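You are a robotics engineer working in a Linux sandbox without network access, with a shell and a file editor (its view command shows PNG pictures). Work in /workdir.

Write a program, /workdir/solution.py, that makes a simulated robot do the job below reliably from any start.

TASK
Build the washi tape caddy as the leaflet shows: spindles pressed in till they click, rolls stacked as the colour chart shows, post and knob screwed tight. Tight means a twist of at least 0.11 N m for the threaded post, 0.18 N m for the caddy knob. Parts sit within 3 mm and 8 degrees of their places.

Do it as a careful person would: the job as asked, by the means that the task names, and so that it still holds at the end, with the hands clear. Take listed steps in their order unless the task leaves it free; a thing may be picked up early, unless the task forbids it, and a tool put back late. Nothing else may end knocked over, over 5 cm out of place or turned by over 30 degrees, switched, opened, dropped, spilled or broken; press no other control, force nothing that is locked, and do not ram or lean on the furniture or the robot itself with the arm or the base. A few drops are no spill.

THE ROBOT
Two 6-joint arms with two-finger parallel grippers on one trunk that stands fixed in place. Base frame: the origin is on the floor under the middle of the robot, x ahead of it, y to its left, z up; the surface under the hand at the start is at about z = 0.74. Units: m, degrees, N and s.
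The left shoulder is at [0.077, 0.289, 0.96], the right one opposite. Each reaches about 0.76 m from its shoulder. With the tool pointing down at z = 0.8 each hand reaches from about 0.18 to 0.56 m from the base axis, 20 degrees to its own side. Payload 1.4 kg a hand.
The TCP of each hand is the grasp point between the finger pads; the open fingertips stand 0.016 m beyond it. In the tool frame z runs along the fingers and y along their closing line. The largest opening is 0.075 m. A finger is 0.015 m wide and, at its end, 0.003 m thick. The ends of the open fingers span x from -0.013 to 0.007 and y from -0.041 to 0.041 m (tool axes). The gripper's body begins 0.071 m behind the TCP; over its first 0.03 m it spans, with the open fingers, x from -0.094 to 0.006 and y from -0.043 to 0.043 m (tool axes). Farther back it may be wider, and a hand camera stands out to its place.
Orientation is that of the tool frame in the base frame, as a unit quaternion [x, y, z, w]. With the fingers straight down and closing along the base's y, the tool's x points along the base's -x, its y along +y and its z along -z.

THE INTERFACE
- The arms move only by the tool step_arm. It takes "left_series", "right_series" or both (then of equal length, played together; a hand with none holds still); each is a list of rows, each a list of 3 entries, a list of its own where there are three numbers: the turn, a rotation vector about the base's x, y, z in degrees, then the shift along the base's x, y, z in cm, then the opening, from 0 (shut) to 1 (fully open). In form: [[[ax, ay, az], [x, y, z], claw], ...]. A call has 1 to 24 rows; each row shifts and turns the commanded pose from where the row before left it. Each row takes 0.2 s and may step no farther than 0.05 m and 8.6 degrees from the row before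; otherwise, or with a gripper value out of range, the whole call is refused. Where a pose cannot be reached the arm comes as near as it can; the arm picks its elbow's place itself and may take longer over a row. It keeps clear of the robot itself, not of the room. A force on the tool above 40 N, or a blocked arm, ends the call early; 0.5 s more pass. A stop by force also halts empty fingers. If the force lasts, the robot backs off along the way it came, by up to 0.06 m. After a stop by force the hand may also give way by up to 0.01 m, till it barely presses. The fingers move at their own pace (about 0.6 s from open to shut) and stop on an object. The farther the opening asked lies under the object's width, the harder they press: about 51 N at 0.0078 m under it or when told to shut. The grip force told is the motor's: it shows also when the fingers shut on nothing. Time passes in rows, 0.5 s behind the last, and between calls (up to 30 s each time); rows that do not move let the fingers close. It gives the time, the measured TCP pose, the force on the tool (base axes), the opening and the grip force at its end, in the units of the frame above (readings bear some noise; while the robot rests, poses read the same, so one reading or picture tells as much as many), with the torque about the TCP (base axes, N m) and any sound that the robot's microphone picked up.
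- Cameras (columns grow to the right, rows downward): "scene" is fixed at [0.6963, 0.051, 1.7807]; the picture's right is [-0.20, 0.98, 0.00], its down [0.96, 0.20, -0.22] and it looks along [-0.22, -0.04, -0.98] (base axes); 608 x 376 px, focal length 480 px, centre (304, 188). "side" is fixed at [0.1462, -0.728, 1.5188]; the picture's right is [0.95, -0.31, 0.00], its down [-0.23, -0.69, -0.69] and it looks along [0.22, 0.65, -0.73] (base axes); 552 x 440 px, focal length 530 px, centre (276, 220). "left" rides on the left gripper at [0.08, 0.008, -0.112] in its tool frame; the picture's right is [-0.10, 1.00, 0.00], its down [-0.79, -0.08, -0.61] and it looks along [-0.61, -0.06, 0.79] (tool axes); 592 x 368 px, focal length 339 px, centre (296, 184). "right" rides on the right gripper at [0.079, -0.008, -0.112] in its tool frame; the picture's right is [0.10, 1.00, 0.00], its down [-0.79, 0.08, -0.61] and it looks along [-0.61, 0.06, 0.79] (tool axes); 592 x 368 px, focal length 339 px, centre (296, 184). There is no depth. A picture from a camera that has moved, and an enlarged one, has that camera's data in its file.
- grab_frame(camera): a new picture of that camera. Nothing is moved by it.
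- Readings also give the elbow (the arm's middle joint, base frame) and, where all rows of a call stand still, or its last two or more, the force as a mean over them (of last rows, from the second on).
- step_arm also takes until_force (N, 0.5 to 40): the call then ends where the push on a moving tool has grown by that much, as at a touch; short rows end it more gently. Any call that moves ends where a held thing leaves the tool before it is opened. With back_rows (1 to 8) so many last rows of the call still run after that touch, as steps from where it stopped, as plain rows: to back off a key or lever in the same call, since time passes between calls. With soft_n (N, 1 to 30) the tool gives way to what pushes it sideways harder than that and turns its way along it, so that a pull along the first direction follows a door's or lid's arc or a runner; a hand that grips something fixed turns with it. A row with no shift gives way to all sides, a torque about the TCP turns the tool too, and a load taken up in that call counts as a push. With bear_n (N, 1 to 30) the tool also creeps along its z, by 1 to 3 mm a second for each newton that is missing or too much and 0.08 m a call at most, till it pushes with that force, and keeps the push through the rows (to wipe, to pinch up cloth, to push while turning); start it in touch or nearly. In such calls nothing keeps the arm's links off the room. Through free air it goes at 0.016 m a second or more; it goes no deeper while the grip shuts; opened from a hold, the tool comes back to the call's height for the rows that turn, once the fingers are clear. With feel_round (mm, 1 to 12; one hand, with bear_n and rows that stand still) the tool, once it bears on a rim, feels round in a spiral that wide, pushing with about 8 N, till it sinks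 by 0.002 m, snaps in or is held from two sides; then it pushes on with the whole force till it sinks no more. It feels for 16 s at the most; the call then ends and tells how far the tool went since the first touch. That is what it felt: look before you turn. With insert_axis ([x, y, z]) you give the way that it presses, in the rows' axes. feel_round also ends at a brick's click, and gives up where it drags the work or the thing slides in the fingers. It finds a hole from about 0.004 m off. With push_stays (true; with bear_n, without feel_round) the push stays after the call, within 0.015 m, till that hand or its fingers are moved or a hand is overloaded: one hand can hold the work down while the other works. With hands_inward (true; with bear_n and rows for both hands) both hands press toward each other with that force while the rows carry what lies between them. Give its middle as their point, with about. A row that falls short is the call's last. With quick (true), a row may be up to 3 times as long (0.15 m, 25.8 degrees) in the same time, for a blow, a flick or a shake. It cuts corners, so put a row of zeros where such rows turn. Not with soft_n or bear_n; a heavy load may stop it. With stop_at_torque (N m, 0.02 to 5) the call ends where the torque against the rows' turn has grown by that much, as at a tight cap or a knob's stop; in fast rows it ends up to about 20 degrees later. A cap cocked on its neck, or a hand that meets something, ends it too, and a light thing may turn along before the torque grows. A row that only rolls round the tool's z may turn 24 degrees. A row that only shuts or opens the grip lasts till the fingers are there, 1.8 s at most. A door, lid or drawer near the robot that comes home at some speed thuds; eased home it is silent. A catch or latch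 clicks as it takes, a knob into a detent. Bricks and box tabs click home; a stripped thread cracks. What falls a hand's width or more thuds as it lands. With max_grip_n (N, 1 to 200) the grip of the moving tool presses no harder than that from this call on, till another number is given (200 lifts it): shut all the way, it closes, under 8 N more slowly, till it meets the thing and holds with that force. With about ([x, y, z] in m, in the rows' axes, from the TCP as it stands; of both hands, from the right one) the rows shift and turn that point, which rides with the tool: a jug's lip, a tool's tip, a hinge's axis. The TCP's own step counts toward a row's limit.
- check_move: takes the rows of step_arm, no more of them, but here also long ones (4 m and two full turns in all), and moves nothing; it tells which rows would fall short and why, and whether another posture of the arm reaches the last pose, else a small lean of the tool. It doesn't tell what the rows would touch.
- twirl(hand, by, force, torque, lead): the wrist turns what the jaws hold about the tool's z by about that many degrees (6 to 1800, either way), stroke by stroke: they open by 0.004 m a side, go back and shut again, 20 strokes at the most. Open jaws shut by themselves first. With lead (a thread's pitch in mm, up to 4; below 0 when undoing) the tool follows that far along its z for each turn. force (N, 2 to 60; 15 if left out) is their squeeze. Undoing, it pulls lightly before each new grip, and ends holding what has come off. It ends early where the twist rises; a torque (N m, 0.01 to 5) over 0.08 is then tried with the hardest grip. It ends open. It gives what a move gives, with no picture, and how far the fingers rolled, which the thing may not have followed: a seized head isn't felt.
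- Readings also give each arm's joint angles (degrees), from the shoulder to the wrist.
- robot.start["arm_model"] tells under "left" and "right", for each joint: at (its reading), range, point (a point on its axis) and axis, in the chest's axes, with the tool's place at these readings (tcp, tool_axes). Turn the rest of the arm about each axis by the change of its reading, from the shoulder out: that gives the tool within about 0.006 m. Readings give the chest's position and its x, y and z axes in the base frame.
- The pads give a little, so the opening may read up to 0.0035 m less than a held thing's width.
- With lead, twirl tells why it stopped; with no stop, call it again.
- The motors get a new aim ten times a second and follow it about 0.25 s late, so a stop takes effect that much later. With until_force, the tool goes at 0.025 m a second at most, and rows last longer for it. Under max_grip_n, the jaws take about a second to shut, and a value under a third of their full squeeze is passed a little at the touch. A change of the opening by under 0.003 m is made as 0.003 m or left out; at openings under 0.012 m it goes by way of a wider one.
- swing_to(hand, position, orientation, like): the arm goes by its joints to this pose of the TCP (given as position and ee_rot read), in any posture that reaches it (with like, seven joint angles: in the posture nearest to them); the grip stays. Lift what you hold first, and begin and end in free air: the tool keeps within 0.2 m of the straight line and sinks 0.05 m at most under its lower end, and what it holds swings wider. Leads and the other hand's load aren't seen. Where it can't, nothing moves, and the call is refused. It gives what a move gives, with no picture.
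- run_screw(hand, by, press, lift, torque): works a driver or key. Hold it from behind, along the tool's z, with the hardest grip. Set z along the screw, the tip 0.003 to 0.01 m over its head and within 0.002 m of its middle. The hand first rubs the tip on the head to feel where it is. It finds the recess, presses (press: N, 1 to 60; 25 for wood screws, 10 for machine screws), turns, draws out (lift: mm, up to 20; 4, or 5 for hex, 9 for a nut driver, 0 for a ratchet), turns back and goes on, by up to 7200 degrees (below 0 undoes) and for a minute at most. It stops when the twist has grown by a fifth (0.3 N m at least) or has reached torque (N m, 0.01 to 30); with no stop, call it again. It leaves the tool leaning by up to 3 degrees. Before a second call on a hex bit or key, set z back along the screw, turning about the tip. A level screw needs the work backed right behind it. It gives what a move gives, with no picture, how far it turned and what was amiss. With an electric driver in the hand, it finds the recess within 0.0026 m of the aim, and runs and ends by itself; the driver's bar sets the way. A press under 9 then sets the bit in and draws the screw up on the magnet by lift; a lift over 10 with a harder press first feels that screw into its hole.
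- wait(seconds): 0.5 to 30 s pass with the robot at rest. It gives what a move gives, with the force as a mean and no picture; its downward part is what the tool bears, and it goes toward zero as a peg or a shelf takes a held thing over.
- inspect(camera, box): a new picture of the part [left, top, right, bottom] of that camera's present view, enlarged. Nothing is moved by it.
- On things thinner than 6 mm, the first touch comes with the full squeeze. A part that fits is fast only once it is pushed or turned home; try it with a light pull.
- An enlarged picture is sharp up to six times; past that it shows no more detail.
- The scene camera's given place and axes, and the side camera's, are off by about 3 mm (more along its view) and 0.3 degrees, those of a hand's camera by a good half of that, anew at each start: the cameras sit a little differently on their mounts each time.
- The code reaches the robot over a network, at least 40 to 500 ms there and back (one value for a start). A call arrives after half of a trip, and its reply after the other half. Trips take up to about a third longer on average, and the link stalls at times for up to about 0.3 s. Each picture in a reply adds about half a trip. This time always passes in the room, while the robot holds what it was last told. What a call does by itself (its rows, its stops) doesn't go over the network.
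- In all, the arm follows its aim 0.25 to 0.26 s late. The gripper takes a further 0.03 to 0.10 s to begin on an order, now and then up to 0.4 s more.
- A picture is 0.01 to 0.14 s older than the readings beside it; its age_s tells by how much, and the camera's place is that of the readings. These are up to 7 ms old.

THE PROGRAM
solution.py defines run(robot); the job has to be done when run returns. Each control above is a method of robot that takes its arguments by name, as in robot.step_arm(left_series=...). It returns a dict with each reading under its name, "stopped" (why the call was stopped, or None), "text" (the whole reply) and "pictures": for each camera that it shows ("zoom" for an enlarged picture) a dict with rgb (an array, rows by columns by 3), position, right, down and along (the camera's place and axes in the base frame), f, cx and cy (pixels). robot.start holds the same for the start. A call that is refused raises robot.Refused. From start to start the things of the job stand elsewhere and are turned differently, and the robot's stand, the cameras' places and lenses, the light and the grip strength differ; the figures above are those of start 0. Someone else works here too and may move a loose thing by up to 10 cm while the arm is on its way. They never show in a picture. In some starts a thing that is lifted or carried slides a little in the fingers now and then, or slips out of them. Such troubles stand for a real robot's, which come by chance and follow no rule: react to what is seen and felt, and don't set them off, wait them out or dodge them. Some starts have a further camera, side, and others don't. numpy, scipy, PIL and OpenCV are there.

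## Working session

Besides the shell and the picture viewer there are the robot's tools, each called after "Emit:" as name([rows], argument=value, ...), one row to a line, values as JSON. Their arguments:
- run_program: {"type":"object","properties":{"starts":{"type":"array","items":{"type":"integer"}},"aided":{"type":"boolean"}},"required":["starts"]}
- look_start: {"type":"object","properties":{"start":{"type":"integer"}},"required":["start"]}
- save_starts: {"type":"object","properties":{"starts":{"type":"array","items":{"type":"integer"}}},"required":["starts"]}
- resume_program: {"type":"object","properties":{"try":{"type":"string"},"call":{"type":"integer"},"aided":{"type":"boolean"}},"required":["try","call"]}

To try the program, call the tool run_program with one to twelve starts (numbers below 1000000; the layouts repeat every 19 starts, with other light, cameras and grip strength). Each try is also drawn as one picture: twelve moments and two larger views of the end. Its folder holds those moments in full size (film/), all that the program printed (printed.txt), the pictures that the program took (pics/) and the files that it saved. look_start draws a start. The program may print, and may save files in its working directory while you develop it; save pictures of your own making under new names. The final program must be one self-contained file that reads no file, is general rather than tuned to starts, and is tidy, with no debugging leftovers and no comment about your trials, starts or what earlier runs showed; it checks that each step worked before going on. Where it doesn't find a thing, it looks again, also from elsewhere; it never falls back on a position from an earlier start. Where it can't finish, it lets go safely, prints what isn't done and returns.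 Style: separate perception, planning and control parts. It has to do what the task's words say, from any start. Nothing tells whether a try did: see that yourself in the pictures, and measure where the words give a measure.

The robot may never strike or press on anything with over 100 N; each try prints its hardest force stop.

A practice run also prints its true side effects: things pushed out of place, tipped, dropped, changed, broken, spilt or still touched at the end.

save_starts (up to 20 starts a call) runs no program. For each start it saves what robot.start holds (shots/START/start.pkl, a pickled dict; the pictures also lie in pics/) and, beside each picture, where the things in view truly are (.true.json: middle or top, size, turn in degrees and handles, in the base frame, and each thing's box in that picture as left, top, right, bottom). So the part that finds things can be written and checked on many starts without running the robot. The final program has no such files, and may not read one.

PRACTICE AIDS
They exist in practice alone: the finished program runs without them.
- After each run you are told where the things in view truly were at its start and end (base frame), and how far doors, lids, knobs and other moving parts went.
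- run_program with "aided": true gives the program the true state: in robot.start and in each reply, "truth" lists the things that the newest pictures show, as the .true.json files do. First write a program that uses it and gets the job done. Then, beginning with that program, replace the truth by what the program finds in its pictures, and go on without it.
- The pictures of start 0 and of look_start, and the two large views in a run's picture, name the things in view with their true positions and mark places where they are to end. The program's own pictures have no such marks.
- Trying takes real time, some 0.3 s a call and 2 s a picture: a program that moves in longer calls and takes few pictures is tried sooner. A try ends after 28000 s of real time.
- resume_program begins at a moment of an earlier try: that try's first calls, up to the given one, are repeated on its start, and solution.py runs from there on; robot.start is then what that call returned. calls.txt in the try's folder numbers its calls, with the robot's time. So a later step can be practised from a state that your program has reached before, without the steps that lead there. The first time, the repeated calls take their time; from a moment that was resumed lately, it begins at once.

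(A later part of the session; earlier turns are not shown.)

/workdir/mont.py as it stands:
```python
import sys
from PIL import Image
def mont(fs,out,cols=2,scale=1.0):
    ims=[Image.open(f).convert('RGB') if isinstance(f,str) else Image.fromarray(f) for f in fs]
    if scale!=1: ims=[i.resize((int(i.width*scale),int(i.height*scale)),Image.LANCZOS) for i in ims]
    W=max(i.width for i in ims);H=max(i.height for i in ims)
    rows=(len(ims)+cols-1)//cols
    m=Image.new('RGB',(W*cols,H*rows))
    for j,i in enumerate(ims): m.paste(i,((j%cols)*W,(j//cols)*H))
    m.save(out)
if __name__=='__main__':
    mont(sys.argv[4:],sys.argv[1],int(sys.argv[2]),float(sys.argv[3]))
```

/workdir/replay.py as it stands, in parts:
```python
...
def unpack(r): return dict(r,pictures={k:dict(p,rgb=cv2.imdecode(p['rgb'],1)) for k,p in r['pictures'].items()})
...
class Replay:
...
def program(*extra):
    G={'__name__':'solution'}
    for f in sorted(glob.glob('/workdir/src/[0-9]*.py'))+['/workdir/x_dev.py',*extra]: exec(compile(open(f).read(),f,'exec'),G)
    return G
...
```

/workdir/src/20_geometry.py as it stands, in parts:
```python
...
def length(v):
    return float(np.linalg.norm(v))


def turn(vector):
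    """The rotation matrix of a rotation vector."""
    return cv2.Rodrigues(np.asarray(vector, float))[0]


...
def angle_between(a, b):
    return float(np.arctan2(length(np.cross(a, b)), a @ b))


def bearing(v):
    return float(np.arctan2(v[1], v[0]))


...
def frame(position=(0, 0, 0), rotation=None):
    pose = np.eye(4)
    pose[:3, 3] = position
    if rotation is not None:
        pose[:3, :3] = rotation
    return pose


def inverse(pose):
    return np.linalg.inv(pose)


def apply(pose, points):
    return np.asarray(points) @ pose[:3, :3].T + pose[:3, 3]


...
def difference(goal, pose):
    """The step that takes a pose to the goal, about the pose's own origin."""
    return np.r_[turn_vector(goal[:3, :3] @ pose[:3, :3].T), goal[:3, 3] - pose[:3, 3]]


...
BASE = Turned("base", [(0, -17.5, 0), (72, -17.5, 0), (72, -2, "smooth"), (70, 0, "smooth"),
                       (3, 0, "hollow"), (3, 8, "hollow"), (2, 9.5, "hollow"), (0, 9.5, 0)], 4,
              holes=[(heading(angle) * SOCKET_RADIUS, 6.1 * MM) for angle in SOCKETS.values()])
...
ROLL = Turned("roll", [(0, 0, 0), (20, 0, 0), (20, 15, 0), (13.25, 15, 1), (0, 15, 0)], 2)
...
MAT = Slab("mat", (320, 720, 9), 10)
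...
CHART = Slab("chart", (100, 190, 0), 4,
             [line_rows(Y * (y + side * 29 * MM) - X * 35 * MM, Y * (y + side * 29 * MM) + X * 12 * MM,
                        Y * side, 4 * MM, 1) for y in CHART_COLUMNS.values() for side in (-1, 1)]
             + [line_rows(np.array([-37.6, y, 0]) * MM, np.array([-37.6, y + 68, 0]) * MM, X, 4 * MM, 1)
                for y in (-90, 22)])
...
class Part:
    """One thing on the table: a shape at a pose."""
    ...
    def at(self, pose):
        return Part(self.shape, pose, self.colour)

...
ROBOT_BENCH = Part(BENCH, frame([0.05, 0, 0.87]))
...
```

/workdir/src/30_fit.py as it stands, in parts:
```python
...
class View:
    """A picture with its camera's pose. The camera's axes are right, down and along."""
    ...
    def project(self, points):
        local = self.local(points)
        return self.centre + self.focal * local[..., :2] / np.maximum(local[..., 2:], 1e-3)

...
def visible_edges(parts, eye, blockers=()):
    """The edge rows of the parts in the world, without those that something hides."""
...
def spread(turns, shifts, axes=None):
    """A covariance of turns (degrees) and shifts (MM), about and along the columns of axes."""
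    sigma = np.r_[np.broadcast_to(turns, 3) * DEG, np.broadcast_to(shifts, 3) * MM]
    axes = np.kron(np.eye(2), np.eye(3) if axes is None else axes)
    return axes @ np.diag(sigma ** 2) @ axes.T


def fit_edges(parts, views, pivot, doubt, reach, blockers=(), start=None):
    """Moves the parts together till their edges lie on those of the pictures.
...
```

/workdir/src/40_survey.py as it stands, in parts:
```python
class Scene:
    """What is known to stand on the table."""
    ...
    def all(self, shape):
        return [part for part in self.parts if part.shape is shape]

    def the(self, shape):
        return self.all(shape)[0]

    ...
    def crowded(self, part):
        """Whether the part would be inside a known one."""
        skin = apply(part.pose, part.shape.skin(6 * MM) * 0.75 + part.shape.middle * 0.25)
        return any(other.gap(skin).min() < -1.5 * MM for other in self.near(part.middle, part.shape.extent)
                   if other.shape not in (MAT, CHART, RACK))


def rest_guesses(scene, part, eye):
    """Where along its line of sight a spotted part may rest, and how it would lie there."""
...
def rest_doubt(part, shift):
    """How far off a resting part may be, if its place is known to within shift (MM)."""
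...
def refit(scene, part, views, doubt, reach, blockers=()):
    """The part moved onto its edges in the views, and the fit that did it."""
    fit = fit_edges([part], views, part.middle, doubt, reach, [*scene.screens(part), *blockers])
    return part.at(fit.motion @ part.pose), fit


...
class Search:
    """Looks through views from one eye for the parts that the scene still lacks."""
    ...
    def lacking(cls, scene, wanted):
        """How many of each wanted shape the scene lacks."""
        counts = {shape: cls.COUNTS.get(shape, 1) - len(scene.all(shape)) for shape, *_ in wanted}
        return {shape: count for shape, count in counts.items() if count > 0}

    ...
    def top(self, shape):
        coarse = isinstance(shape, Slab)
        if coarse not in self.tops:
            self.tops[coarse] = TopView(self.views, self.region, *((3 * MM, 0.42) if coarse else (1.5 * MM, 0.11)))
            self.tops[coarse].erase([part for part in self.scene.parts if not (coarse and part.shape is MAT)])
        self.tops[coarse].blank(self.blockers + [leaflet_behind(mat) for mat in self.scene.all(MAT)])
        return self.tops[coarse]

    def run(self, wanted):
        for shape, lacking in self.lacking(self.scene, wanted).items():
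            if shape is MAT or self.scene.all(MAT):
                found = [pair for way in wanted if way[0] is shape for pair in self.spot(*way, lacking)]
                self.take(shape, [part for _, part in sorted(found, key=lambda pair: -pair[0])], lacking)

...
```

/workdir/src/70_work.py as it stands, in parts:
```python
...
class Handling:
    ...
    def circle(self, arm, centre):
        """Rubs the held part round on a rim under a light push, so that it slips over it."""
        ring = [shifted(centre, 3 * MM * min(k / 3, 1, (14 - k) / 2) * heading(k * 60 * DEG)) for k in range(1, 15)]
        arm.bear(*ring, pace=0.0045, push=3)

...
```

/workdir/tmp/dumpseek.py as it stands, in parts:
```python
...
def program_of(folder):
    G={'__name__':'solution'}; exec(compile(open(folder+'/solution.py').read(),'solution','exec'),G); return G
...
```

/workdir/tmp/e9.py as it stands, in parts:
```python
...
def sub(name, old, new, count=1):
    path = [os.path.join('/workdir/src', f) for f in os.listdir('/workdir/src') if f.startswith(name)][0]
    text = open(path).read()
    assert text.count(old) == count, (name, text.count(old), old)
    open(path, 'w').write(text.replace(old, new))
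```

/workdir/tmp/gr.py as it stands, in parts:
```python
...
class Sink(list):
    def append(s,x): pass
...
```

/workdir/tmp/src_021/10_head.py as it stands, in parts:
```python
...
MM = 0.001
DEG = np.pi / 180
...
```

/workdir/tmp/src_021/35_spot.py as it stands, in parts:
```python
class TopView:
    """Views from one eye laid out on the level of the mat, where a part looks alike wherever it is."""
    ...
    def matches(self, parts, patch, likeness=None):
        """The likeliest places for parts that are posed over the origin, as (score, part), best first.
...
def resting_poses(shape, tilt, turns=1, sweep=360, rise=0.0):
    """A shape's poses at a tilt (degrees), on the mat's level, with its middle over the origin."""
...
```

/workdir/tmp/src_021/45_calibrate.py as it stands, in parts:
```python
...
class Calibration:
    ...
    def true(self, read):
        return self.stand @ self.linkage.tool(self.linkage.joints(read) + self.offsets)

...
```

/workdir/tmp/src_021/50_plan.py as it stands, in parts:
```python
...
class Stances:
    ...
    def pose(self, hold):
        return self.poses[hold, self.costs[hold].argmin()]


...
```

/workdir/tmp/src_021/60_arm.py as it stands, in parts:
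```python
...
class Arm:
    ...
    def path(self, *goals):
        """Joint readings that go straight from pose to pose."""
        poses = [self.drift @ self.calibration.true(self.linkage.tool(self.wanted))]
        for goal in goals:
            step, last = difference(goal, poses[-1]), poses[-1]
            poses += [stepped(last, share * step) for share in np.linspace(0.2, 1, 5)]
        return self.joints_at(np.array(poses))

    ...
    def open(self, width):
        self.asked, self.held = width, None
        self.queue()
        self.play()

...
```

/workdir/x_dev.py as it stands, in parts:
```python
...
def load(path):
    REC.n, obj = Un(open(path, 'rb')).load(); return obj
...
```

View /workdir/tmp/o.png

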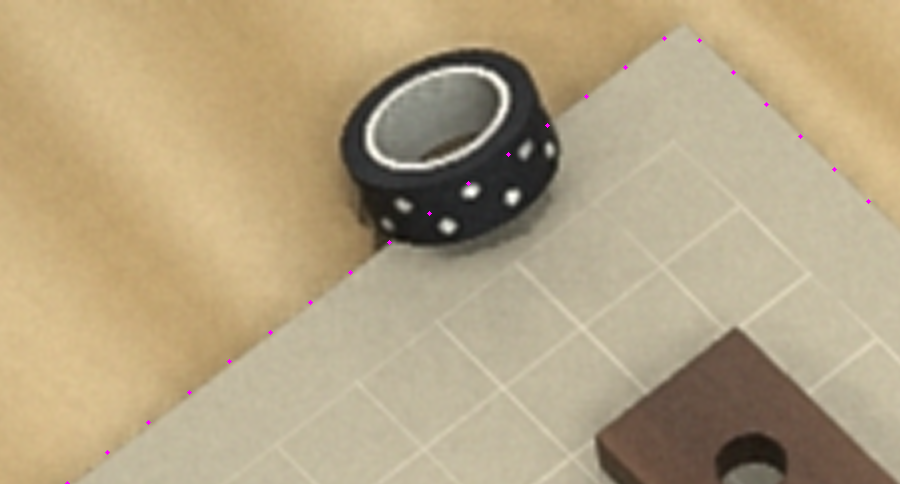

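```bash
cd /workdir/tmp && cat v3.py | head -30; cat > h8.py <<'E'
import sys,glob; sys.path.insert(0,'/workdir')
from replay import *
np.set_printoptions(precision=1,suppress=True,linewidth=200)
for folder in sorted(glob.glob('/workdir/runs/02[13]_start*')):
    G=program_of(folder); R=Replay(folder,stop=1); G['REC']=G['Rec'](R)
    try: J=G['load'](f'{folder}/ck_0.pkl')
    except Exception as e: print(folder,e); continue
    S=J.bench.scene
    print(folder[-11:],[(n,(np.degrees(S.the(G[n]).pose[2,:2])).round(2).tolist(),round(S.the(G[n]).pose[2,3]*1000,1)) for n in ('MAT','CHART','RACK','BASE','PLATE') if S.all(G[n])],flush=True)
E
python h8.py; cat ../src/45_calibrate.py
```

```text
import sys,time; sys.path.insert(0,'/workdir')
from replay import *
G=program(); G['REC']=type('R',(),{'n':0})(); globals().update({k:v for k,v in G.items() if not k.startswith('__') and k not in ('load',)})
G['note']=lambda *a:None
def fresh(run,ck=0):
    J=G['load'](f'/workdir/runs/{run}/ck_{ck}.pkl'); sc=J.bench.scene
    P=Planner(sc,J.bench.planner.calibrations); P.take_stock(); return J,P,sc
chart={'back':['black','brown','grey','white'],'left':['red','orange','yellow','pink'],'right':['purple','blue','teal','green']}
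if __name__=='__main__':
  for run in sys.argv[1:]:
    t=time.time(); J,P,sc=fresh(run); steps=leaflet_steps(chart); b=sc.the(BASE); done=[]; out=[]
    for step in steps:
        ch=[p for p in sc.all(step.shape) if p not in done and p.colour==step.colour]
        if not ch: out.append(f'[{step.name} missing]'); continue
        for k in range(4):
            p,T=P.choose(ch,step); ch=[p]
            if T.cost>5 or T.stop is not None:
                pk=min(P.picks(h,p,p.pose).best.min() for h in HANDS); pl=min(P.places(h,p,step).best.min() for h in HANDS)
                out.append(f'{step.name} {T.cost:.1f}{"R" if T.stop is not None else ""}({pk:.1f},{pl:.1f})' if T.cost>5 else f'{step.name} R')
            if T.stop is None: break
            p.pose=T.stop
        p.pose=b.pose@step.seat; done.append(p)
    print(run,int(run.split('start')[1])%19,b.pose[:2,3],'; '.join(out),f'{time.time()-t:.0f}s',flush=True)
def state(run,n):
    J=G['load'](f'/workdir/tmp/st_{run}_{n}.pkl'); return J,J.bench.planner,J.bench.scene
def locate_camera(parts, view, blockers, wide):
    """Where a camera truly is, from known parts in its picture: (pose, fit).

    With wide, the view's own pose may be off by ten degrees.
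    """
    pivot = view.eye + view.pose[:3, 2] * 0.14
    starts = rough_motions(parts, view, blockers, pivot) if wide else [None]
    fits = [fit_edges(parts, [view], pivot, spread(4, 12), 8 * MM, blockers, start) for start in starts]
    fit = max(fits, key=lambda fit: fit.support)
    return inverse(fit.motion) @ view.pose, fit


def rough_motions(parts, view, blockers, pivot):
    """The likeliest few turns of the parts about the eye that lay their edges on the picture's."""
    spots = np.stack(np.meshgrid(*(np.arange(1, side, 2.0) for side in view.size)), -1)
    field = np.pad(edge_field(view.tones(spots, 2.2), 0.05), 1)
    rows = visible_edges(parts, view.eye)
    rows = thinned(rows[view.shows(rows[:, :3], -40)], 500)
    if len(rows) < 20:
        return [None]
    _, normals = picture_normals(view, rows)
    weights = ((normals[:, 1] - 1j * normals[:, 0]) ** 2).astype(np.complex64)
    for blocker in blockers:
        far = view.eye + 0.4 * np.dstack([(spots - view.centre) / view.focal, np.ones(spots.shape[:2])]) @ view.pose[:3, :3].T
        field[1:-1, 1:-1][blocker.hides(far.reshape(-1, 3), view.eye).reshape(spots.shape[:2])] = 0
    pans = np.arange(-11, 11.1, 0.8) * DEG
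    turns = Rotation.from_rotvec([(a, b, 0) for a in pans for b in pans]).as_matrix().astype(np.float32)
    found = []
    for roll, depth in itertools.product(np.arange(-9, 10, 2) * DEG, (-0.015, 0, 0.015)):
        local = (view.local(rows[:, :3]) @ turn(Z * roll).T + Z * depth).astype(np.float32)
        moved = turns @ local.T
        pixels = (view.focal * moved[:, :2] / moved[:, 2:] + view.centre[:, None]) / 2 + 1
        column, row = (np.clip(pixels[:, k], 0, field.shape[1 - k] - 1).astype(int) for k in (0, 1))
        scores = (field[row, column] @ weights).real
        best = turns[scores.argmax()].astype(float)
        found.append((scores.max(), view.pose @ frame(best @ Z * depth, best @ turn(Z * roll)) @ inverse(view.pose)))
    found.sort(key=lambda pair: -pair[0])
    return [difference(motion @ frame(pivot), frame(pivot)) for _, motion in found[:3]]


class Calibration:
    """How one arm truly stands when its motors give a reading, learnt from its camera.

    The unknowns are an offset of each joint, the place of the arm on its stand and that of
    the camera on the hand.
    """

    PRIOR = np.r_[[4 * DEG] * 6, [0.8 * DEG] * 3, [8 * MM] * 3, [0.2 * DEG] * 3, [0.2 * MM] * 2, 0.4 * MM]

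    def __init__(self, linkage, camera):
        self.linkage, self.told_camera, self.mount = linkage, camera, camera
        self.sightings, self.mountings, self.covariance = [], [], np.diag(self.PRIOR ** 2)
        self.adopt(np.zeros(18))

    def adopt(self, values):
        self.values, self.offsets = values, values[:6]
        self.stand = twist(values[6:12], self.linkage.origin)
        self.camera = twist(values[12:], np.zeros(3)) @ self.mount

    def true(self, read):
        return self.stand @ self.linkage.tool(self.linkage.joints(read) + self.offsets)

    def joints(self, true):
        """The joint readings at which the tool is truly at these poses."""
        return self.linkage.joints(inverse(self.stand) @ true) - self.offsets

    def links(self, joints):
        """Balls that outline the links where they truly are at these readings."""
        balls = self.linkage.balls(joints + self.offsets)
        balls[..., :3] = apply(self.stand, balls[..., :3])
        return balls

    def slack(self, joints):
        return np.minimum(self.linkage.slack(joints), self.linkage.slack(joints + self.offsets))

    def doubt(self, read):
        """How uncertain the camera's turn is at a reading, in radians."""
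        values, slopes = self.values, []
        now = self.true(read) @ self.camera
        for step in np.eye(18) * 1e-4:
            self.adopt(values + step)
            slopes.append(difference(self.true(read) @ self.camera, now)[:3] / 1e-4)
        self.adopt(values)
        return float(np.sqrt(np.trace(np.transpose(slopes) @ self.covariance @ slopes)))

    def see_fingers(self, picture, opening):
        """Takes in where the empty fingers show, which tells how the camera sits on the hand."""
        fit = fit_edges([Part(Fingers(opening), np.eye(4))], [View(picture, self.told_camera)],
                        self.told_camera[:3, 3], spread(0.2, 2), 3.5 * MM)
        if fit.support > 0.7:
            self.mountings.append(difference(fit.motion, np.eye(4)))
            self.mount = inverse(twist(np.median(self.mountings, axis=0), np.zeros(3))) @ self.told_camera
            self.adopt(self.values)

    def learn(self, read, camera, fit):
        """Takes in where the camera truly was at a reading."""
        covariance = fit.covariance + spread(0.12, 0.5)
        pivot = inverse(camera) @ frame(apply(inverse(fit.motion), fit.pivot))
        self.sightings.append((read, pivot, camera @ pivot, np.linalg.cholesky(np.linalg.inv(covariance)).T))
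        result = least_squares(self.misses, self.values / self.PRIOR, loss="soft_l1", f_scale=2.0)
        self.adopt(result.x * self.PRIOR)
        self.covariance = np.linalg.inv(result.jac.T @ result.jac) * np.outer(self.PRIOR, self.PRIOR)

    def misses(self, scaled):
        self.adopt(scaled * self.PRIOR)
        cameras = self.true(np.array([read for read, *_ in self.sightings])) @ self.camera
        return np.concatenate([scaled] + [weight @ difference(seen, camera @ pivot) for camera, (_, pivot, seen, weight)
                                          in zip(cameras, self.sightings)])

Traceback (most recent call last):
  File "/workdir/tmp/h8.py", line 5, in <module>
    G=program_of(folder); R=Replay(folder,stop=1); G['REC']=G['Rec'](R)
      ^^^^^^^^^^
NameError: name 'program_of' is not defined. Did you mean: 'program'?
```

```bash
cd /workdir/tmp && sed -i 's/^from replay import \*/from dumpseek import */' h8.py && python h8.py
```

```text
021_start39 [('MAT', [0.85, 0.2], np.float64(748.5)), ('CHART', [0.28, 0.01], np.float64(749.0)), ('RACK', [0.29, 0.14], np.float64(761.1)), ('BASE', [0.0, 0.0], np.float64(766.3)), ('PLATE', [0.08, 0.27], np.float64(757.0))]
021_start41 [('MAT', [-0.86, -0.37], np.float64(748.6)), ('CHART', [-0.0, -0.17], np.float64(748.9)), ('RACK', [-0.11, -0.39], np.float64(760.8)), ('BASE', [0.0, 0.0], np.float64(766.1)), ('PLATE', [-0.34, 0.08], np.float64(756.9))]
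021_start42 [('MAT', [1.01, 0.25], np.float64(749.5)), ('CHART', [-0.01, 0.96], np.float64(749.1)), ('RACK', [0.08, 0.45], np.float64(761.0)), ('BASE', [0.0, 0.0], np.float64(766.9)), ('PLATE', [-0.08, -0.01], np.float64(757.1))]
021_start44 [('MAT', [0.78, -0.1], np.float64(748.4)), ('CHART', [0.21, -0.03], np.float64(748.9)), ('RACK', [-0.09, -0.3], np.float64(761.0)), ('BASE', [0.0, 0.0], np.float64(766.2)), ('PLATE', [0.11, 0.2], np.float64(757.0))]
021_start48 [('MAT', [-0.04, -0.42], np.float64(749.3)), ('CHART', [-0.24, -0.55], np.float64(749.1)), ('RACK', [-0.01, -0.04], np.float64(761.0)), ('BASE', [0.0, 0.0], np.float64(766.5)), ('PLATE', [-0.18, 0.21], np.float64(756.9))]
021_start49 [('MAT', [-0.83, 0.04], np.float64(748.9)), ('CHART', [-0.03, 0.5], np.float64(748.9)), ('RACK', [-0.04, 0.06], np.float64(760.9)), ('BASE', [0.0, 0.0], np.float64(766.2)), ('PLATE', [-0.31, 0.38], np.float64(756.9))]
021_start55 [('MAT', [0.81, -0.07], np.float64(748.4)), ('CHART', [0.19, -0.0], np.float64(749.0)), ('RACK', [0.27, -0.03], np.float64(760.9)), ('BASE', [0.0, 0.0], np.float64(766.2)), ('PLATE', [0.06, 0.22], np.float64(756.9))]
021_start59 [('MAT', [-0.51, 0.21], np.float64(748.5)), ('CHART', [-0.04, -0.13], np.float64(749.1)), ('RACK', [0.01, 0.02], np.float64(760.9)), ('BASE', [0.0, 0.0], np.float64(766.2)), ('PLATE', [-0.37, 0.34], np.float64(756.9))]
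021_start62 [('MAT', [0.39, -1.03], np.float64(748.8)), ('CHART', [0.07, -0.36], np.float64(748.8)), ('RACK', [-0.04, -0.0], np.float64(761.1)), ('BASE', [0.0, 0.0], np.float64(766.1)), ('PLATE', [0.06, 0.13], np.float64(756.9))]
021_start66 [('MAT', [0.17, 0.11], np.float64(749.1)), ('CHART', [0.01, 0.3], np.float64(749.0)), ('RACK', [0.08, 0.02], np.float64(760.9)), ('BASE', [0.0, 0.0], np.float64(766.6)), ('PLATE', [-0.01, 0.04], np.float64(757.1))]
021_start70 [('MAT', [0.38, -0.85], np.float64(748.7)), ('CHART', [0.06, -0.4], np.float64(748.9)), ('RACK', [0.35, -0.39], np.float64(760.9)), ('BASE', [0.0, 0.0], np.float64(766.2)), ('PLATE', [-0.03, 0.0], np.float64(757.0))]
021_start75 [('MAT', [-1.1, 0.09], np.float64(748.6)), ('CHART', [0.03, 0.09], np.float64(749.0)), ('RACK', [-0.02, -0.05], np.float64(760.9)), ('BASE', [0.0, 0.0], np.float64(766.2)), ('PLATE', [-0.26, -0.03], np.float64(756.9))]
023_start57 [('MAT', [-1.0, 0.05], np.float64(748.8)), ('CHART', [-0.02, 0.12], np.float64(748.8)), ('RACK', [0.07, 0.06], np.float64(760.9)), ('BASE', [0.0, 0.0], np.float64(766.2)), ('PLATE', [-0.33, 0.22], np.float64(756.9))]
023_start58 [('MAT', [-0.17, 0.2], np.float64(748.8)), ('CHART', [0.02, 0.39], np.float64(749.1)), ('RACK', [-0.03, -0.03], np.float64(760.9)), ('BASE', [0.0, 0.0], np.float64(766.5)), ('PLATE', [-0.12, 0.03], np.float64(757.0))]
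023_start60 [('MAT', [0.53, 0.12], np.float64(749.1)), ('CHART', [-0.06, 0.74], np.float64(749.2)), ('RACK', [0.08, 0.37], np.float64(761.0)), ('BASE', [0.0, 0.0], np.float64(766.8)), ('PLATE', [-0.04, 0.06], np.float64(757.1))]
023_start61 [('MAT', [0.35, -0.02], np.float64(749.5)), ('CHART', [0.09, 0.04], np.float64(749.1)), ('RACK', [-0.01, 0.05], np.float64(761.1)), ('BASE', [0.0, 0.0], np.float64(766.6)), ('PLATE', [0.05, 0.09], np.float64(757.0))]
023_start63 [('MAT', [0.37, -1.07], np.float64(748.6)), ('CHART', [0.04, -0.49], np.float64(748.8)), ('RACK', [-0.02, -0.74], np.float64(760.9)), ('BASE', [0.0, 0.0], np.float64(766.0)), ('PLATE', [-0.0, 0.11], np.float64(757.0))]
023_start64 [('MAT', [-0.83, -0.0], np.float64(748.5)), ('CHART', [-0.05, -0.0], np.float64(749.0)), ('RACK', [-0.02, -0.05], np.float64(760.9)), ('BASE', [0.0, 0.0], np.float64(766.2)), ('PLATE', [-0.3, 0.22], np.float64(756.9))]
023_start65 [('MAT', [-0.64, -0.44], np.float64(748.7)), ('CHART', [-0.02, -0.19], np.float64(748.9)), ('RACK', [-0.14, -0.51], np.float64(760.8)), ('BASE', [0.0, 0.0], np.float64(766.1)), ('PLATE', [-0.35, 0.03], np.float64(756.9))]
023_start94 [('MAT', [1.12, -0.02], np.float64(748.9)), ('CHART', [0.33, -0.16], np.float64(748.9)), ('RACK', [0.08, -0.29], np.float64(760.9)), ('BASE', [0.0, 0.0], np.float64(766.2)), ('PLATE', [0.2, 0.16], np.float64(756.9))]
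```

Emit:
save_starts(starts=[39,41,42,44,48,49,55,59,62,66,70,75,57,58,60,61,63,64,65,94])

```text
shots/39: start.pkl, pics/000_scene.true.json, pics/000_right.true.json, pics/000_left.true.json, pics/000_side.true.json
shots/41: start.pkl, pics/000_scene.true.json, pics/000_right.true.json, pics/000_left.true.json, pics/000_side.true.json
shots/42: start.pkl, pics/000_scene.true.json, pics/000_right.true.json, pics/000_left.true.json, pics/000_side.true.json
shots/44: start.pkl, pics/000_scene.true.json, pics/000_right.true.json, pics/000_left.true.json, pics/000_side.true.json
shots/48: start.pkl, pics/000_scene.true.json, pics/000_right.true.json, pics/000_left.true.json, pics/000_side.true.json
shots/49: start.pkl, pics/000_scene.true.json, pics/000_right.true.json, pics/000_left.true.json, pics/000_side.true.json
shots/55: start.pkl, pics/000_scene.true.json, pics/000_right.true.json, pics/000_left.true.json, pics/000_side.true.json
shots/59: start.pkl, pics/000_scene.true.json, pics/000_right.true.json, pics/000_left.true.json, pics/000_side.true.json
shots/62: start.pkl, pics/000_scene.true.json, pics/000_right.true.json, pics/000_left.true.json, pics/000_side.true.json
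shots/66: start.pkl, pics/000_scene.true.json, pics/000_right.true.json, pics/000_left.true.json, pics/000_side.true.json
shots/70: start.pkl, pics/000_scene.true.json, pics/000_right.true.json, pics/000_left.true.json, pics/000_side.true.json
shots/75: start.pkl, pics/000_scene.true.json, pics/000_right.true.json, pics/000_left.true.json, pics/000_side.true.json
shots/57: start.pkl, pics/000_scene.true.json, pics/000_right.true.json, pics/000_left.true.json, pics/000_side.true.json
shots/58: start.pkl, pics/000_scene.true.json, pics/000_right.true.json, pics/000_left.true.json, pics/000_side.true.json
shots/60: start.pkl, pics/000_scene.true.json, pics/000_right.true.json, pics/000_left.true.json, pics/000_side.true.json
shots/61: start.pkl, pics/000_scene.true.json, pics/000_right.true.json, pics/000_left.true.json, pics/000_side.true.json
shots/63: start.pkl, pics/000_scene.true.json, pics/000_right.true.json, pics/000_left.true.json, pics/000_side.true.json
shots/64: start.pkl, pics/000_scene.true.json, pics/000_right.true.json, pics/000_left.true.json, pics/000_side.true.json
shots/65: start.pkl, pics/000_scene.true.json, pics/000_right.true.json, pics/000_left.true.json, pics/000_side.true.json
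shots/94: start.pkl, pics/000_scene.true.json, pics/000_right.true.json, pics/000_left.true.json, pics/000_side.true.json
```

```bash
cd /workdir && ls shots | tr '\n' ' '; cat replay.py; cat tmp/dumpseek.py | head -30
```

```text
0 1 10 11 12 13 14 15 16 17 18 2 3 39 4 41 42 44 48 49 5 55 57 58 59 6 60 61 62 63 64 65 66 7 70 75 8 9 94 """usage: from replay import *; G=program('x_1.py'); play(G,'runs/009_start0')"""
import os; os.environ['OMP_NUM_THREADS']='1'; os.environ['OPENBLAS_NUM_THREADS']='1'
import glob,pickle,cv2,numpy as np,sys
from mont import mont
def unpack(r): return dict(r,pictures={k:dict(p,rgb=cv2.imdecode(p['rgb'],1)) for k,p in r['pictures'].items()})
class End(BaseException): pass
Refused=type("Refused",(Exception,),{})
class Replay:
    replay=True; Refused=Refused
    def __init__(s,folder,skip=0,stop=10**9): s.log=pickle.load(open(folder+'/record.pkl','rb')); s.k=skip; s.stop=stop; s.start=unpack(s.log[0][2])
    def __getattr__(s,name):
        def f(**a):
            s.k+=1
            if s.k>=min(len(s.log),s.stop): raise End('end of record')
            if s.log[s.k][0]!=name and {name,s.log[s.k][0]}!={'inspect','grab_frame'}: raise End(f'diverged at {s.k}: {name} vs {s.log[s.k][0]}')
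            r=unpack(s.log[s.k][2])
            if r['pictures']: p=list(r['pictures'].values())[0]; r['pictures']={'zoom':p,a['camera']:p}
            return r
        return f
def program(*extra):
    G={'__name__':'solution'}
    for f in sorted(glob.glob('/workdir/src/[0-9]*.py'))+['/workdir/x_dev.py',*extra]: exec(compile(open(f).read(),f,'exec'),G)
    return G
def watch(G):
    """records every edge fit as (call, view copy, parts after, blockers, fit)"""
    fits=[]; inner=G['fit_edges']
    def fe(parts,views,pivot,doubt,reach,blockers=(),start=None):
        f=inner(parts,views,pivot,doubt,reach,blockers,start); import copy
        fits.append((G['REC'].n,[copy.copy(v) for v in views],[p.at(f.motion@p.pose) for p in parts],[copy.copy(b) for b in blockers],f)); return f
    G['fit_edges']=fe; return fits
def overlay(G,item,k=0):
    n,views,parts,blockers,f=item; v=views[k]; im=v.rgb.copy(); rows=G['visible_edges'](parts,v.eye,blockers); rows=rows[v.shows(rows[:,:3])]
    for u in v.project(rows[:,:3]): cv2.circle(im,(int(u[0]),int(u[1])),1,(0,255,255),-1)
    cv2.putText(im,f'{n} {parts[0].name} {f.support:.2f}',(4,16),0,.55,(255,0,0),2); return im
def play(G,folder,**k):
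    try: G['run'](Replay(folder,**k))
    except End as e: print(e)
"""replays a run and saves every see_held / see_seated / anchor / follow situation"""
import sys; sys.path.insert(0,'/workdir')
from replay import *
import copy
def program_of(folder):
    G={'__name__':'solution'}; exec(compile(open(folder+'/solution.py').read(),'solution','exec'),G); return G
def pack(G,b):
    if isinstance(b,G['Gripper']): return ('G',b.pose.copy(),b.opening)
    if isinstance(b.shape,G['Cluster']): return ('C',np.c_[b.shape.centres[:,0],b.shape.radii],b.pose.copy())
    return ('P',b.shape.name,b.pose.copy(),b.colour)
def packv(v): return (cv2.imencode('.png',np.ascontiguousarray(v.rgb))[1],v.focal,v.centre,v.pose.copy())
if __name__=='__main__':
  for folder in sys.argv[1:]:
    G=program_of(folder); out=[]; inner=G['seek_edges']
    def se(parts,views,pivot,doubt,grain,blockers,shifts,turns=(np.eye(4),),*a,**k):
        f=inner(parts,views,pivot,doubt,grain,blockers,shifts,turns,*a,**k); fr=sys._getframe(1); who=fr.f_code.co_name
        if who in ('see_held','see_seated'):
            arm=fr.f_locals.get('arm')
            out.append(dict(n=G['REC'].n,who=who,parts=[pack(G,p) for p in parts],views=[packv(v) for v in views],pivot=pivot,doubt=doubt,grain=grain,blockers=[pack(G,b) for b in blockers],shifts=shifts,turns=turns,fit=(f.motion,f.support,f.seen),tool=arm.pose if arm else None))
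        return f
    G['seek_edges']=se; G['which']=lambda r:-1
    play(G,folder); pickle.dump(out,open('tmp/seek_'+folder.split('/')[-1]+'.pkl','wb')); print(folder,len(out))
```

```bash
cd /workdir && head -c 1500 shots/65/pics/000_scene.true.json; cat > tmp/lv.py <<'E'
import sys,glob,json,time; sys.path.insert(0,'/workdir')
from replay import *
np.set_printoptions(precision=1,suppress=True,linewidth=200)
G=program(); globals().update({k:v for k,v in G.items() if not k.startswith('__')}); G['note']=lambda *a:None
def first_views(folder):
    log=pickle.load(open(folder+'/record.pkl','rb')); out=[]
    for e in log[1:]:
        if e[0]=='inspect' and e[1]['camera']=='scene': out.append(unpack(e[2])['pictures']['zoom'])
        elif out: break
    return out
if __name__=='__main__':
  for folder in sorted(glob.glob('/workdir/runs/02[13]_start*')):
    pickle.dump(first_views(folder),open('/workdir/tmp/fv_'+folder.split('start')[1]+'.pkl','wb'))
E
python tmp/lv.py; ls tmp/fv_* | wc -l
```

```text
{"time_s": 0.0, "things": [{"name": "black washi roll", "centre": [0.665, 0.294, 0.755], "size": [0.04, 0.038, 0.015], "yaw": -124.0, "tilt": 25, "foot_top_z": [0.737, 0.774], "box": [256, 97, 270, 110]}, {"name": "brown washi roll", "centre": [0.535, -0.198, 0.756], "size": [0.04, 0.038, 0.015], "yaw": 149.0, "tilt": 0, "foot_top_z": [0.749, 0.764], "box": [336, 239, 352, 255]}, {"name": "grey washi roll", "centre": [0.358, -0.277, 0.747], "size": [0.04, 0.038, 0.015], "yaw": 175.0, "tilt": 0, "foot_top_z": [0.74, 0.755], "box": [308, 308, 324, 325]}, {"name": "white washi roll", "centre": [0.484, -0.427, 0.756], "size": [0.04, 0.038, 0.015], "yaw": -7.0, "tilt": 0, "foot_top_z": [0.749, 0.764], "box": [385, 318, 402, 336]}, {"name": "red washi roll", "centre": [0.587, 0.064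, 0.756], "size": [0.04, 0.038, 0.015], "yaw": -165.0, "tilt": 0, "foot_top_z": [0.749, 0.764], "box": [287, 162, 301, 176]}, {"name": "orange washi roll", "centre": [0.363, -0.035, 0.747], "size": [0.04, 0.038, 0.015], "yaw": 7.0, "tilt": 0, "foot_top_z": [0.74, 0.755], "box": [249, 238, 264, 254]}, {"name": "yellow washi roll", "centre": [0.488, 0.282, 0.756], "size": [0.04, 0.038, 0.015], "yaw": -24.0, "tilt": 0, "foot_top_z": [0.749, 0.764], "box": [213, 133, 228, 147]}, {"name": "pink washi roll", "centre": [0.362, -0.124, 0.747], "size": [0.04, 0.038, 0.015], "yaw": 134.0, "tilt": 0, "foot_top_z": [0.74, 0.755], "box": [270, 262, 285, 278]}, {"name": "purple washi roll", "centre": [0.467, -0.222, 0.20
```

```bash
cd /workdir && cat > tmp/lv2.py <<'E'
from lv import *
def resid(P,T):
    P,T=np.array(P)[:,:2],np.array(T)[:,:2]; p,t=P-P.mean(0),T-T.mean(0); a=np.arctan2((p[:,0]*t[:,1]-p[:,1]*t[:,0]).sum(),(p*t).sum())
    R=np.array([[np.cos(a),-np.sin(a)],[np.sin(a),np.cos(a)]]); e=p@R.T-t; return np.sqrt((e**2).sum(1).mean())*1000, (np.sqrt((p**2).sum()/(t**2).sum())-1)*100,np.linalg.norm(P-T,axis=1).mean()*1000
tot=[]
for f in sorted(glob.glob('/workdir/tmp/fv_*.pkl'))[int(sys.argv[1])::2]:
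    n=f.split('_')[-1][:-4]; pics=pickle.load(open(f,'rb'))
    truth={t['name'].split()[0]:t['centre'] for t in json.load(open(f'/workdir/shots/{n}/pics/000_scene.true.json'))['things'] if 'roll' in t['name'] and t.get('tilt',0)==0}
    line=n; row=[]
    for mode in (0,1,2):
        views=[View(p) for p in pics]; sc=Scene(); S=Search(sc,views,[ROBOT_BENCH]); S.run(Search.USUAL[:1]); mat=sc.the(MAT)
        if mode:
            flat=mat.at(frame(np.r_[mat.pose[:2,3],TopView.LEVEL],turn(Z*bearing(mat.pose[:3,0]))))
            if mode==2:
                eye=views[0].eye
                fit=fit_edges([flat],views,eye,spread([0.4,0.4,3],[8,8,8]),6*MM,[ROBOT_BENCH])
                for v in views: v.pose=inverse(fit.motion)@v.pose
                d=difference(fit.motion@frame(eye),frame(eye)); line+=f' sup {fit.support:.2f} cam {d[:3]/DEG} {d[3:]/MM}'
            mat.pose=flat.pose
        S=Search(sc,views,[ROBOT_BENCH]); S.run([w for w in Search.USUAL if w[0] in (CHART,BASE,ROLL)])
        P=[(p.middle,truth[p.colour]) for p in sc.all(ROLL) if p.colour in truth]
        r=resid(*zip(*P)); row+=r; line+=f' | {len(sc.all(ROLL))} rms {r[0]:.2f} scale {r[1]:.2f}% abs {r[2]:.1f}'
    tot.append(row); print(line,flush=True)
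print(np.sqrt((np.array(tot)**2).mean(0)).round(2).tolist())
E
cd tmp; (python lv2.py 0 > a.txt &  python lv2.py 1 > b.txt; wait); cat a.txt b.txt
```

```text
39 | 12 rms 0.39 scale -0.11% abs 6.7 | 12 rms 0.42 scale -0.12% abs 6.6 sup 0.93 cam [-0.03 -0.1   0.03] [-2.63  1.63 -3.99] | 12 rms 1.36 scale 0.13% abs 7.4
42 | 12 rms 1.66 scale 0.67% abs 6.9 | 12 rms 1.75 scale 0.72% abs 6.8 sup 0.94 cam [0.36 0.12 0.01] [ 2.32 -6.13  2.4 ] | 12 rms 0.51 scale 0.16% abs 5.4
48 | 12 rms 1.20 scale 0.46% abs 5.5 | 12 rms 1.17 scale 0.46% abs 5.6 sup 0.82 cam [-0.14  0.34  0.09] [5.34 1.91 3.53] | 12 rms 0.41 scale 0.15% abs 5.4
55 | 12 rms 0.36 scale -0.04% abs 3.2 | 12 rms 0.35 scale -0.08% abs 3.1 sup 0.94 cam [-0.24 -0.17  0.02] [-3.23  4.84 -3.11] | 12 rms 0.50 scale 0.18% abs 4.1
58 | 12 rms 0.58 scale 0.22% abs 5.1 | 12 rms 0.55 scale 0.20% abs 5.1 sup 0.92 cam [0.24 0.13 0.  ] [ 3.09 -5.63 -1.58] | 12 rms 0.47 scale 0.15% abs 5.1
60 | 12 rms 1.24 scale 0.49% abs 6.2 | 12 rms 1.26 scale 0.50% abs 6.2 sup 0.88 cam [0.26 0.02 0.02] [ 0.21 -4.38  1.95] | 12 rms 0.53 scale 0.16% abs 5.9
62 | 12 rms 1.67 scale -0.35% abs 4.9 | 12 rms 1.44 scale -0.52% abs 5.1 sup 0.99 cam [ 0.22 -0.46  0.02] [-8.14 -4.03 -7.56] | 12 rms 0.74 scale 0.26% abs 3.3
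64 | 12 rms 0.18 scale -0.03% abs 1.6 | 12 rms 0.25 scale -0.07% abs 1.6 sup 0.78 cam [-0.08  0.34 -0.02] [ 6.8   1.72 -1.36] | 12 rms 0.44 scale 0.15% abs 1.7
66 | 12 rms 0.66 scale 0.23% abs 6.2 | 12 rms 0.68 scale 0.24% abs 6.2 sup 0.90 cam [ 0.06 -0.13 -0.01] [-3.21 -1.48 -0.22] | 12 rms 0.51 scale 0.17% abs 6.3
75 | 12 rms 0.27 scale 0.04% abs 9.8 | 12 rms 0.23 scale 0.02% abs 9.7 sup 0.90 cam [0.53 0.16 0.05] [  4.74 -13.15  -7.79] | 12 rms 0.39 scale 0.14% abs 10.8
[0.98, 0.34, 5.98, 0.96, 0.37, 5.98, 0.65, 0.17, 6.0]
41 | 12 rms 0.57 scale -0.18% abs 1.3 | 12 rms 0.61 scale -0.21% abs 1.4 sup 0.76 cam [0.03 0.13 0.13] [ 3.36 -2.04 -3.37] | 12 rms 0.45 scale 0.11% abs 1.4
44 | 12 rms 0.43 scale -0.11% abs 1.5 | 12 rms 0.46 scale -0.14% abs 1.5 sup 0.96 cam [-0.   -0.15 -0.01] [-2.76 -0.48 -2.39] | 12 rms 0.42 scale 0.14% abs 1.4
49 | 12 rms 1.02 scale -0.40% abs 6.8 | 12 rms 1.05 scale -0.41% abs 6.9 sup 0.87 cam [ 0.08 -0.04  0.01] [ 0.55 -4.74 -5.42] | 12 rms 0.39 scale 0.12% abs 8.7
57 | 12 rms 0.99 scale -0.36% abs 5.2 | 12 rms 1.02 scale -0.37% abs 5.2 sup 0.92 cam [-0.01  0.01 -0.02] [ 1.92  2.09 -7.29] | 12 rms 0.41 scale 0.12% abs 6.9
59 | 12 rms 0.25 scale 0.06% abs 7.7 | 12 rms 0.21 scale 0.04% abs 7.7 sup 0.81 cam [ 0.05  0.33 -0.04] [ 6.67 -0.36  0.11] | 12 rms 0.41 scale 0.13% abs 7.4
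61 | 12 rms 0.49 scale 0.17% abs 3.8 | 12 rms 0.51 scale 0.18% abs 3.8 sup 0.94 cam [-0.03 -0.36 -0.  ] [-8.85  0.79  1.68] | 12 rms 0.51 scale 0.19% abs 3.8
63 | 12 rms 1.14 scale 0.00% abs 6.8 | 12 rms 1.00 scale -0.38% abs 6.6 sup 0.94 cam [ 0.01 -0.02  0.04] [ 0.2  -2.67 -6.46] | 12 rms 0.65 scale 0.23% abs 8.3
65 | 11 rms 0.40 scale -0.16% abs 2.9 | 11 rms 0.46 scale -0.19% abs 2.9 sup 0.74 cam [-0.11  0.09  0.09] [ 2.73  1.22 -2.41] | 12 rms 0.71 scale 0.22% abs 1.8
70 | 12 rms 1.46 scale 0.09% abs 8.2 | 12 rms 0.73 scale -0.25% abs 8.3 sup 0.97 cam [ 0.18 -0.18  0.1 ] [-3.04 -4.74 -7.42] | 12 rms 0.46 scale 0.14% abs 6.6
94 | 12 rms 1.21 scale -0.18% abs 3.8 | 12 rms 1.02 scale -0.41% abs 3.8 sup 0.78 cam [ 0.01 -0.09 -0.01] [-3.91 -1.8  -7.08] | 12 rms 0.54 scale 0.17% abs 2.3
[0.89, 0.21, 5.37, 0.76, 0.29, 5.38, 0.51, 0.16, 5.64]
```

```bash
cd /workdir && cat tmp/e9.py; cat > tmp/e24.py <<'E'
from e9 import sub
sub('20','''def twist(step, pivot):''','''def levelled(pose):
    return frame(pose[:3, 3], turn(Z * bearing(pose[:3, 0])))


def twist(step, pivot):''')
sub('40','''        for part in candidates:
            if len(taken) < lacking and not self.scene.crowded(part):
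''','''        for part in candidates:
            if isinstance(shape, Slab):
                part.pose = levelled(part.pose)
            if len(taken) < lacking and not self.scene.crowded(part):
''')
E
cd tmp; python e24.py; cat > lv3.py <<'E'
from lv import *
for f in sorted(glob.glob('/workdir/tmp/fv_*.pkl'))[int(sys.argv[1])::2]:
    n=f.split('_')[-1][:-4]; pics=pickle.load(open(f,'rb'))
    truth={t['name'].split()[0]:t for t in json.load(open(f'/workdir/shots/{n}/pics/000_scene.true.json'))['things'] if 'roll' in t['name']}
    views=[View(p) for p in pics]; sc=Scene(); S=Search(sc,views,[ROBOT_BENCH]); t=time.process_time(); S.run(Search.USUAL); t=time.process_time()-t
    off=np.median([p.middle-truth[p.colour]['centre'] for p in sc.all(ROLL) if p.colour in truth],axis=0)
    line=f'{n} ({int(n)%19}) {t:.0f}s lacking {[(s.name,c) for s,c in Search.lacking(sc,Search.USUAL).items()]}'
    for c,T in truth.items():
        p=[p for p in sc.all(ROLL) if p.colour==c]
        if not p: line+=f' [{c} missing, tilt {T.get("tilt")}]'; continue
        p=p[0]; tilt=angle_between(p.axis,Z)/DEG; e=(p.middle-T['centre']-off)/MM
        if T.get('tilt',0)>1 or tilt>2 or abs(e).max()>3: line+=f' [{c} tilt {T.get("tilt")}/{tilt:.0f} e {e.round(0).tolist()} sup {refit(sc,p,views,rest_doubt(p,1),MM,[ROBOT_BENCH])[1].support:.2f}]'
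    print(line,flush=True)
E
(python lv3.py 0 > a.txt &  python lv3.py 1 > b.txt; wait); cat a.txt b.txt
```

```text
import os
def sub(name, old, new, count=1):
    path = [os.path.join('/workdir/src', f) for f in os.listdir('/workdir/src') if f.startswith(name)][0]
    text = open(path).read()
    assert text.count(old) == count, (name, text.count(old), old)
    open(path, 'w').write(text.replace(old, new))
39 (1) 9s lacking []
42 (4) 8s lacking [] [black tilt 17/18 e [1.0, 4.0, -2.0] sup 0.88] [yellow tilt 19/19 e [-0.0, 4.0, -2.0] sup 0.86]
48 (10) 9s lacking [] [blue tilt 17/17 e [1.0, -4.0, -4.0] sup 0.86]
55 (17) 9s lacking [] [brown tilt 18/19 e [-1.0, -1.0, -3.0] sup 0.83]
58 (1) 9s lacking []
60 (3) 10s lacking [] [white tilt 18/18 e [0.0, -3.0, 1.0] sup 0.95] [red tilt 18/19 e [0.0, 0.0, -2.0] sup 0.90] [orange tilt 17/3 e [-1.0, 0.0, -1.0] sup 0.66]
62 (5) 9s lacking [] [grey tilt 0/1 e [-0.0, 2.0, -5.0] sup 0.93]
64 (7) 9s lacking [] [brown tilt 17/17 e [-0.0, -1.0, -2.0] sup 0.85]
66 (9) 9s lacking [] [white tilt 0/6 e [-0.0, -0.0, 1.0] sup 0.99] [red tilt 14/16 e [-0.0, 1.0, -2.0] sup 0.90]
75 (18) 9s lacking [] [grey tilt 19/20 e [-1.0, 0.0, -3.0] sup 0.96]
41 (3) 9s lacking [] [white tilt 18/17 e [2.0, 1.0, -0.0] sup 0.86] [red tilt 18/20 e [0.0, 1.0, -4.0] sup 0.81] [orange tilt 17/17 e [-0.0, -0.0, -2.0] sup 0.90]
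44 (6) 10s lacking []
49 (11) 9s lacking [] [white tilt 18/19 e [1.0, 0.0, -2.0] sup 0.93] [pink tilt 19/20 e [1.0, 0.0, -3.0] sup 0.91]
57 (0) 9s lacking [] [white tilt 15/15 e [0.0, 1.0, -0.0] sup 0.86]
59 (2) 10s lacking [] [orange tilt 19/18 e [-1.0, 0.0, 1.0] sup 0.91] [yellow tilt 18/18 e [-0.0, 1.0, -3.0] sup 0.94] [pink tilt 20/20 e [-0.0, -0.0, -2.0] sup 0.95]
61 (4) 10s lacking [('post', 1)] [black tilt 17/15 e [1.0, 1.0, -3.0] sup 0.88] [yellow tilt 19/20 e [0.0, 2.0, -4.0] sup 0.91]
63 (6) 10s lacking []
65 (8) 9s lacking [('roll', 1)] [black missing, tilt 25] [blue tilt 16/14 e [1.0, 0.0, -3.0] sup 0.80]
70 (13) 9s lacking [] [blue tilt 23/25 e [-1.0, 1.0, -5.0] sup 0.92]
94 (18) 8s lacking [] [grey tilt 19/13 e [2.0, 1.0, 1.0] sup 0.61]
```

```bash
cd /workdir/tmp; cat > lv4.py <<'E'
from lv import *
for n,c in (('65','black'),('60','orange'),('94','grey')):
    pics=pickle.load(open(f'fv_{n}.pkl','rb'))
    truth={t['name'].split()[0]:t for t in json.load(open(f'/workdir/shots/{n}/pics/000_scene.true.json'))['things'] if 'roll' in t['name']}
    views=[View(p) for p in pics]; sc=Scene(); S=Search(sc,views,[ROBOT_BENCH]); S.run(Search.USUAL[:5])
    T=np.array(truth[c]['centre']); top=S.top(ROLL); print(n,c,T*1000, apply(inverse(sc.the(MAT).pose),T)*1000)
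    for score,part in top.matches([Part(ROLL,p) for p in resting_poses(ROLL,0)],0.2):
        if length(part.middle-T)<.02:
            print('  match',round(score,2),(part.middle-T)*1000)
            for g in rest_guesses(sc,part,top.eye):
                out=[]
                for reach in (3,6):
                    q,f=refit(sc,g,views,rest_doubt(g,3),reach*MM,[ROBOT_BENCH]); out.append((round(f.support,2),round(angle_between(q.axis,Z)/DEG),((q.middle-T)*1000).round().tolist()))
                print('     guess',(g.middle-T)*1000,round(angle_between(g.axis,Z)/DEG),round(bearing(g.axis)/DEG),out)
E
python lv4.py
```

```text
65 black [665. 294. 755.] [105.86 365.26   6.35]
  match 0.63 [-5.07 -7.16  1.5 ]
     guess [-4.47 -6.19 -0.26] 20 90 [(np.float64(0.43), 20, [-4.0, -5.0, -0.0]), (np.float64(0.57), 17, [-3.0, -5.0, -0.0])]
     guess [-4.95 -6.97  1.15] 0 0 [(np.float64(0.33), 0, [-5.0, -8.0, 1.0]), (np.float64(0.33), 0, [-5.0, -8.0, 1.0])]
60 orange [338. 139. 753.] [-178.49  208.65    3.9 ]
  match 0.71 [1.71 0.53 3.5 ]
     guess [ 1.86  2.02 -0.27] 14 180 [(np.float64(0.35), 15, [0.0, 2.0, -1.0]), (np.float64(0.35), 19, [1.0, 1.0, -1.0])]
     guess [ 1.88  2.27 -0.88] 14 0 [(np.float64(0.53), 3, [4.0, 3.0, -0.0]), (np.float64(0.65), 5, [5.0, 3.0, -1.0])]
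94 grey [ 260. -440.  753.] [-150.07 -367.75    4.13]
  match 0.65 [4.84 0.51 3.5 ]
     guess [ 3.69 -0.1   0.45] 18 -90 [(np.float64(0.56), 13, [2.0, -2.0, 1.0]), (np.float64(0.85), 19, [1.0, -3.0, -0.0])]
```

```bash
cd /workdir/tmp; cat > lv5.py <<'E'
from lv import *
ims=[]
for n,c in (('65','black'),('60','orange'),('41','orange')):
    pics=pickle.load(open(f'fv_{n}.pkl','rb'))
    truth={t['name'].split()[0]:t for t in json.load(open(f'/workdir/shots/{n}/pics/000_scene.true.json'))['things'] if 'roll' in t['name']}
    views=[View(p) for p in pics]; sc=Scene(); S=Search(sc,views,[ROBOT_BENCH]); S.run(Search.USUAL[:5])
    T=np.array(truth[c]['centre']); top=S.top(ROLL)
    for score,part in top.matches([Part(ROLL,p) for p in resting_poses(ROLL,0)],0.2):
        if length(part.middle-T)<.02:
            g=rest_guesses(sc,part,top.eye)[0]; q,f=refit(sc,g,views,rest_doubt(g,3),6*MM,[ROBOT_BENCH])
            v=max(views,key=lambda v:np.minimum(v.project(T),v.size-v.project(T)).min())
            im=cv2.resize(np.pad(v.rgb,((60,60),(60,60),(0,0))),None,fx=4,fy=4,interpolation=cv2.INTER_CUBIC)
            for p,col in ((sc.the(MAT),(255,0,255)),(q,(0,255,255))):
                for u in (v.project(visible_edges([p],v.eye)[:,:3])+60)*4: cv2.circle(im,(int(u[0]),int(u[1])),2,col,-1)
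            c0=((v.project(T)+60)*4).astype(int); ims.append(im[c0[1]-220:c0[1]+220,c0[0]-220:c0[0]+220,::-1])
cv2.imwrite('o.png',np.hstack(ims))
E
python lv5.py
```

```text
(no output)
```

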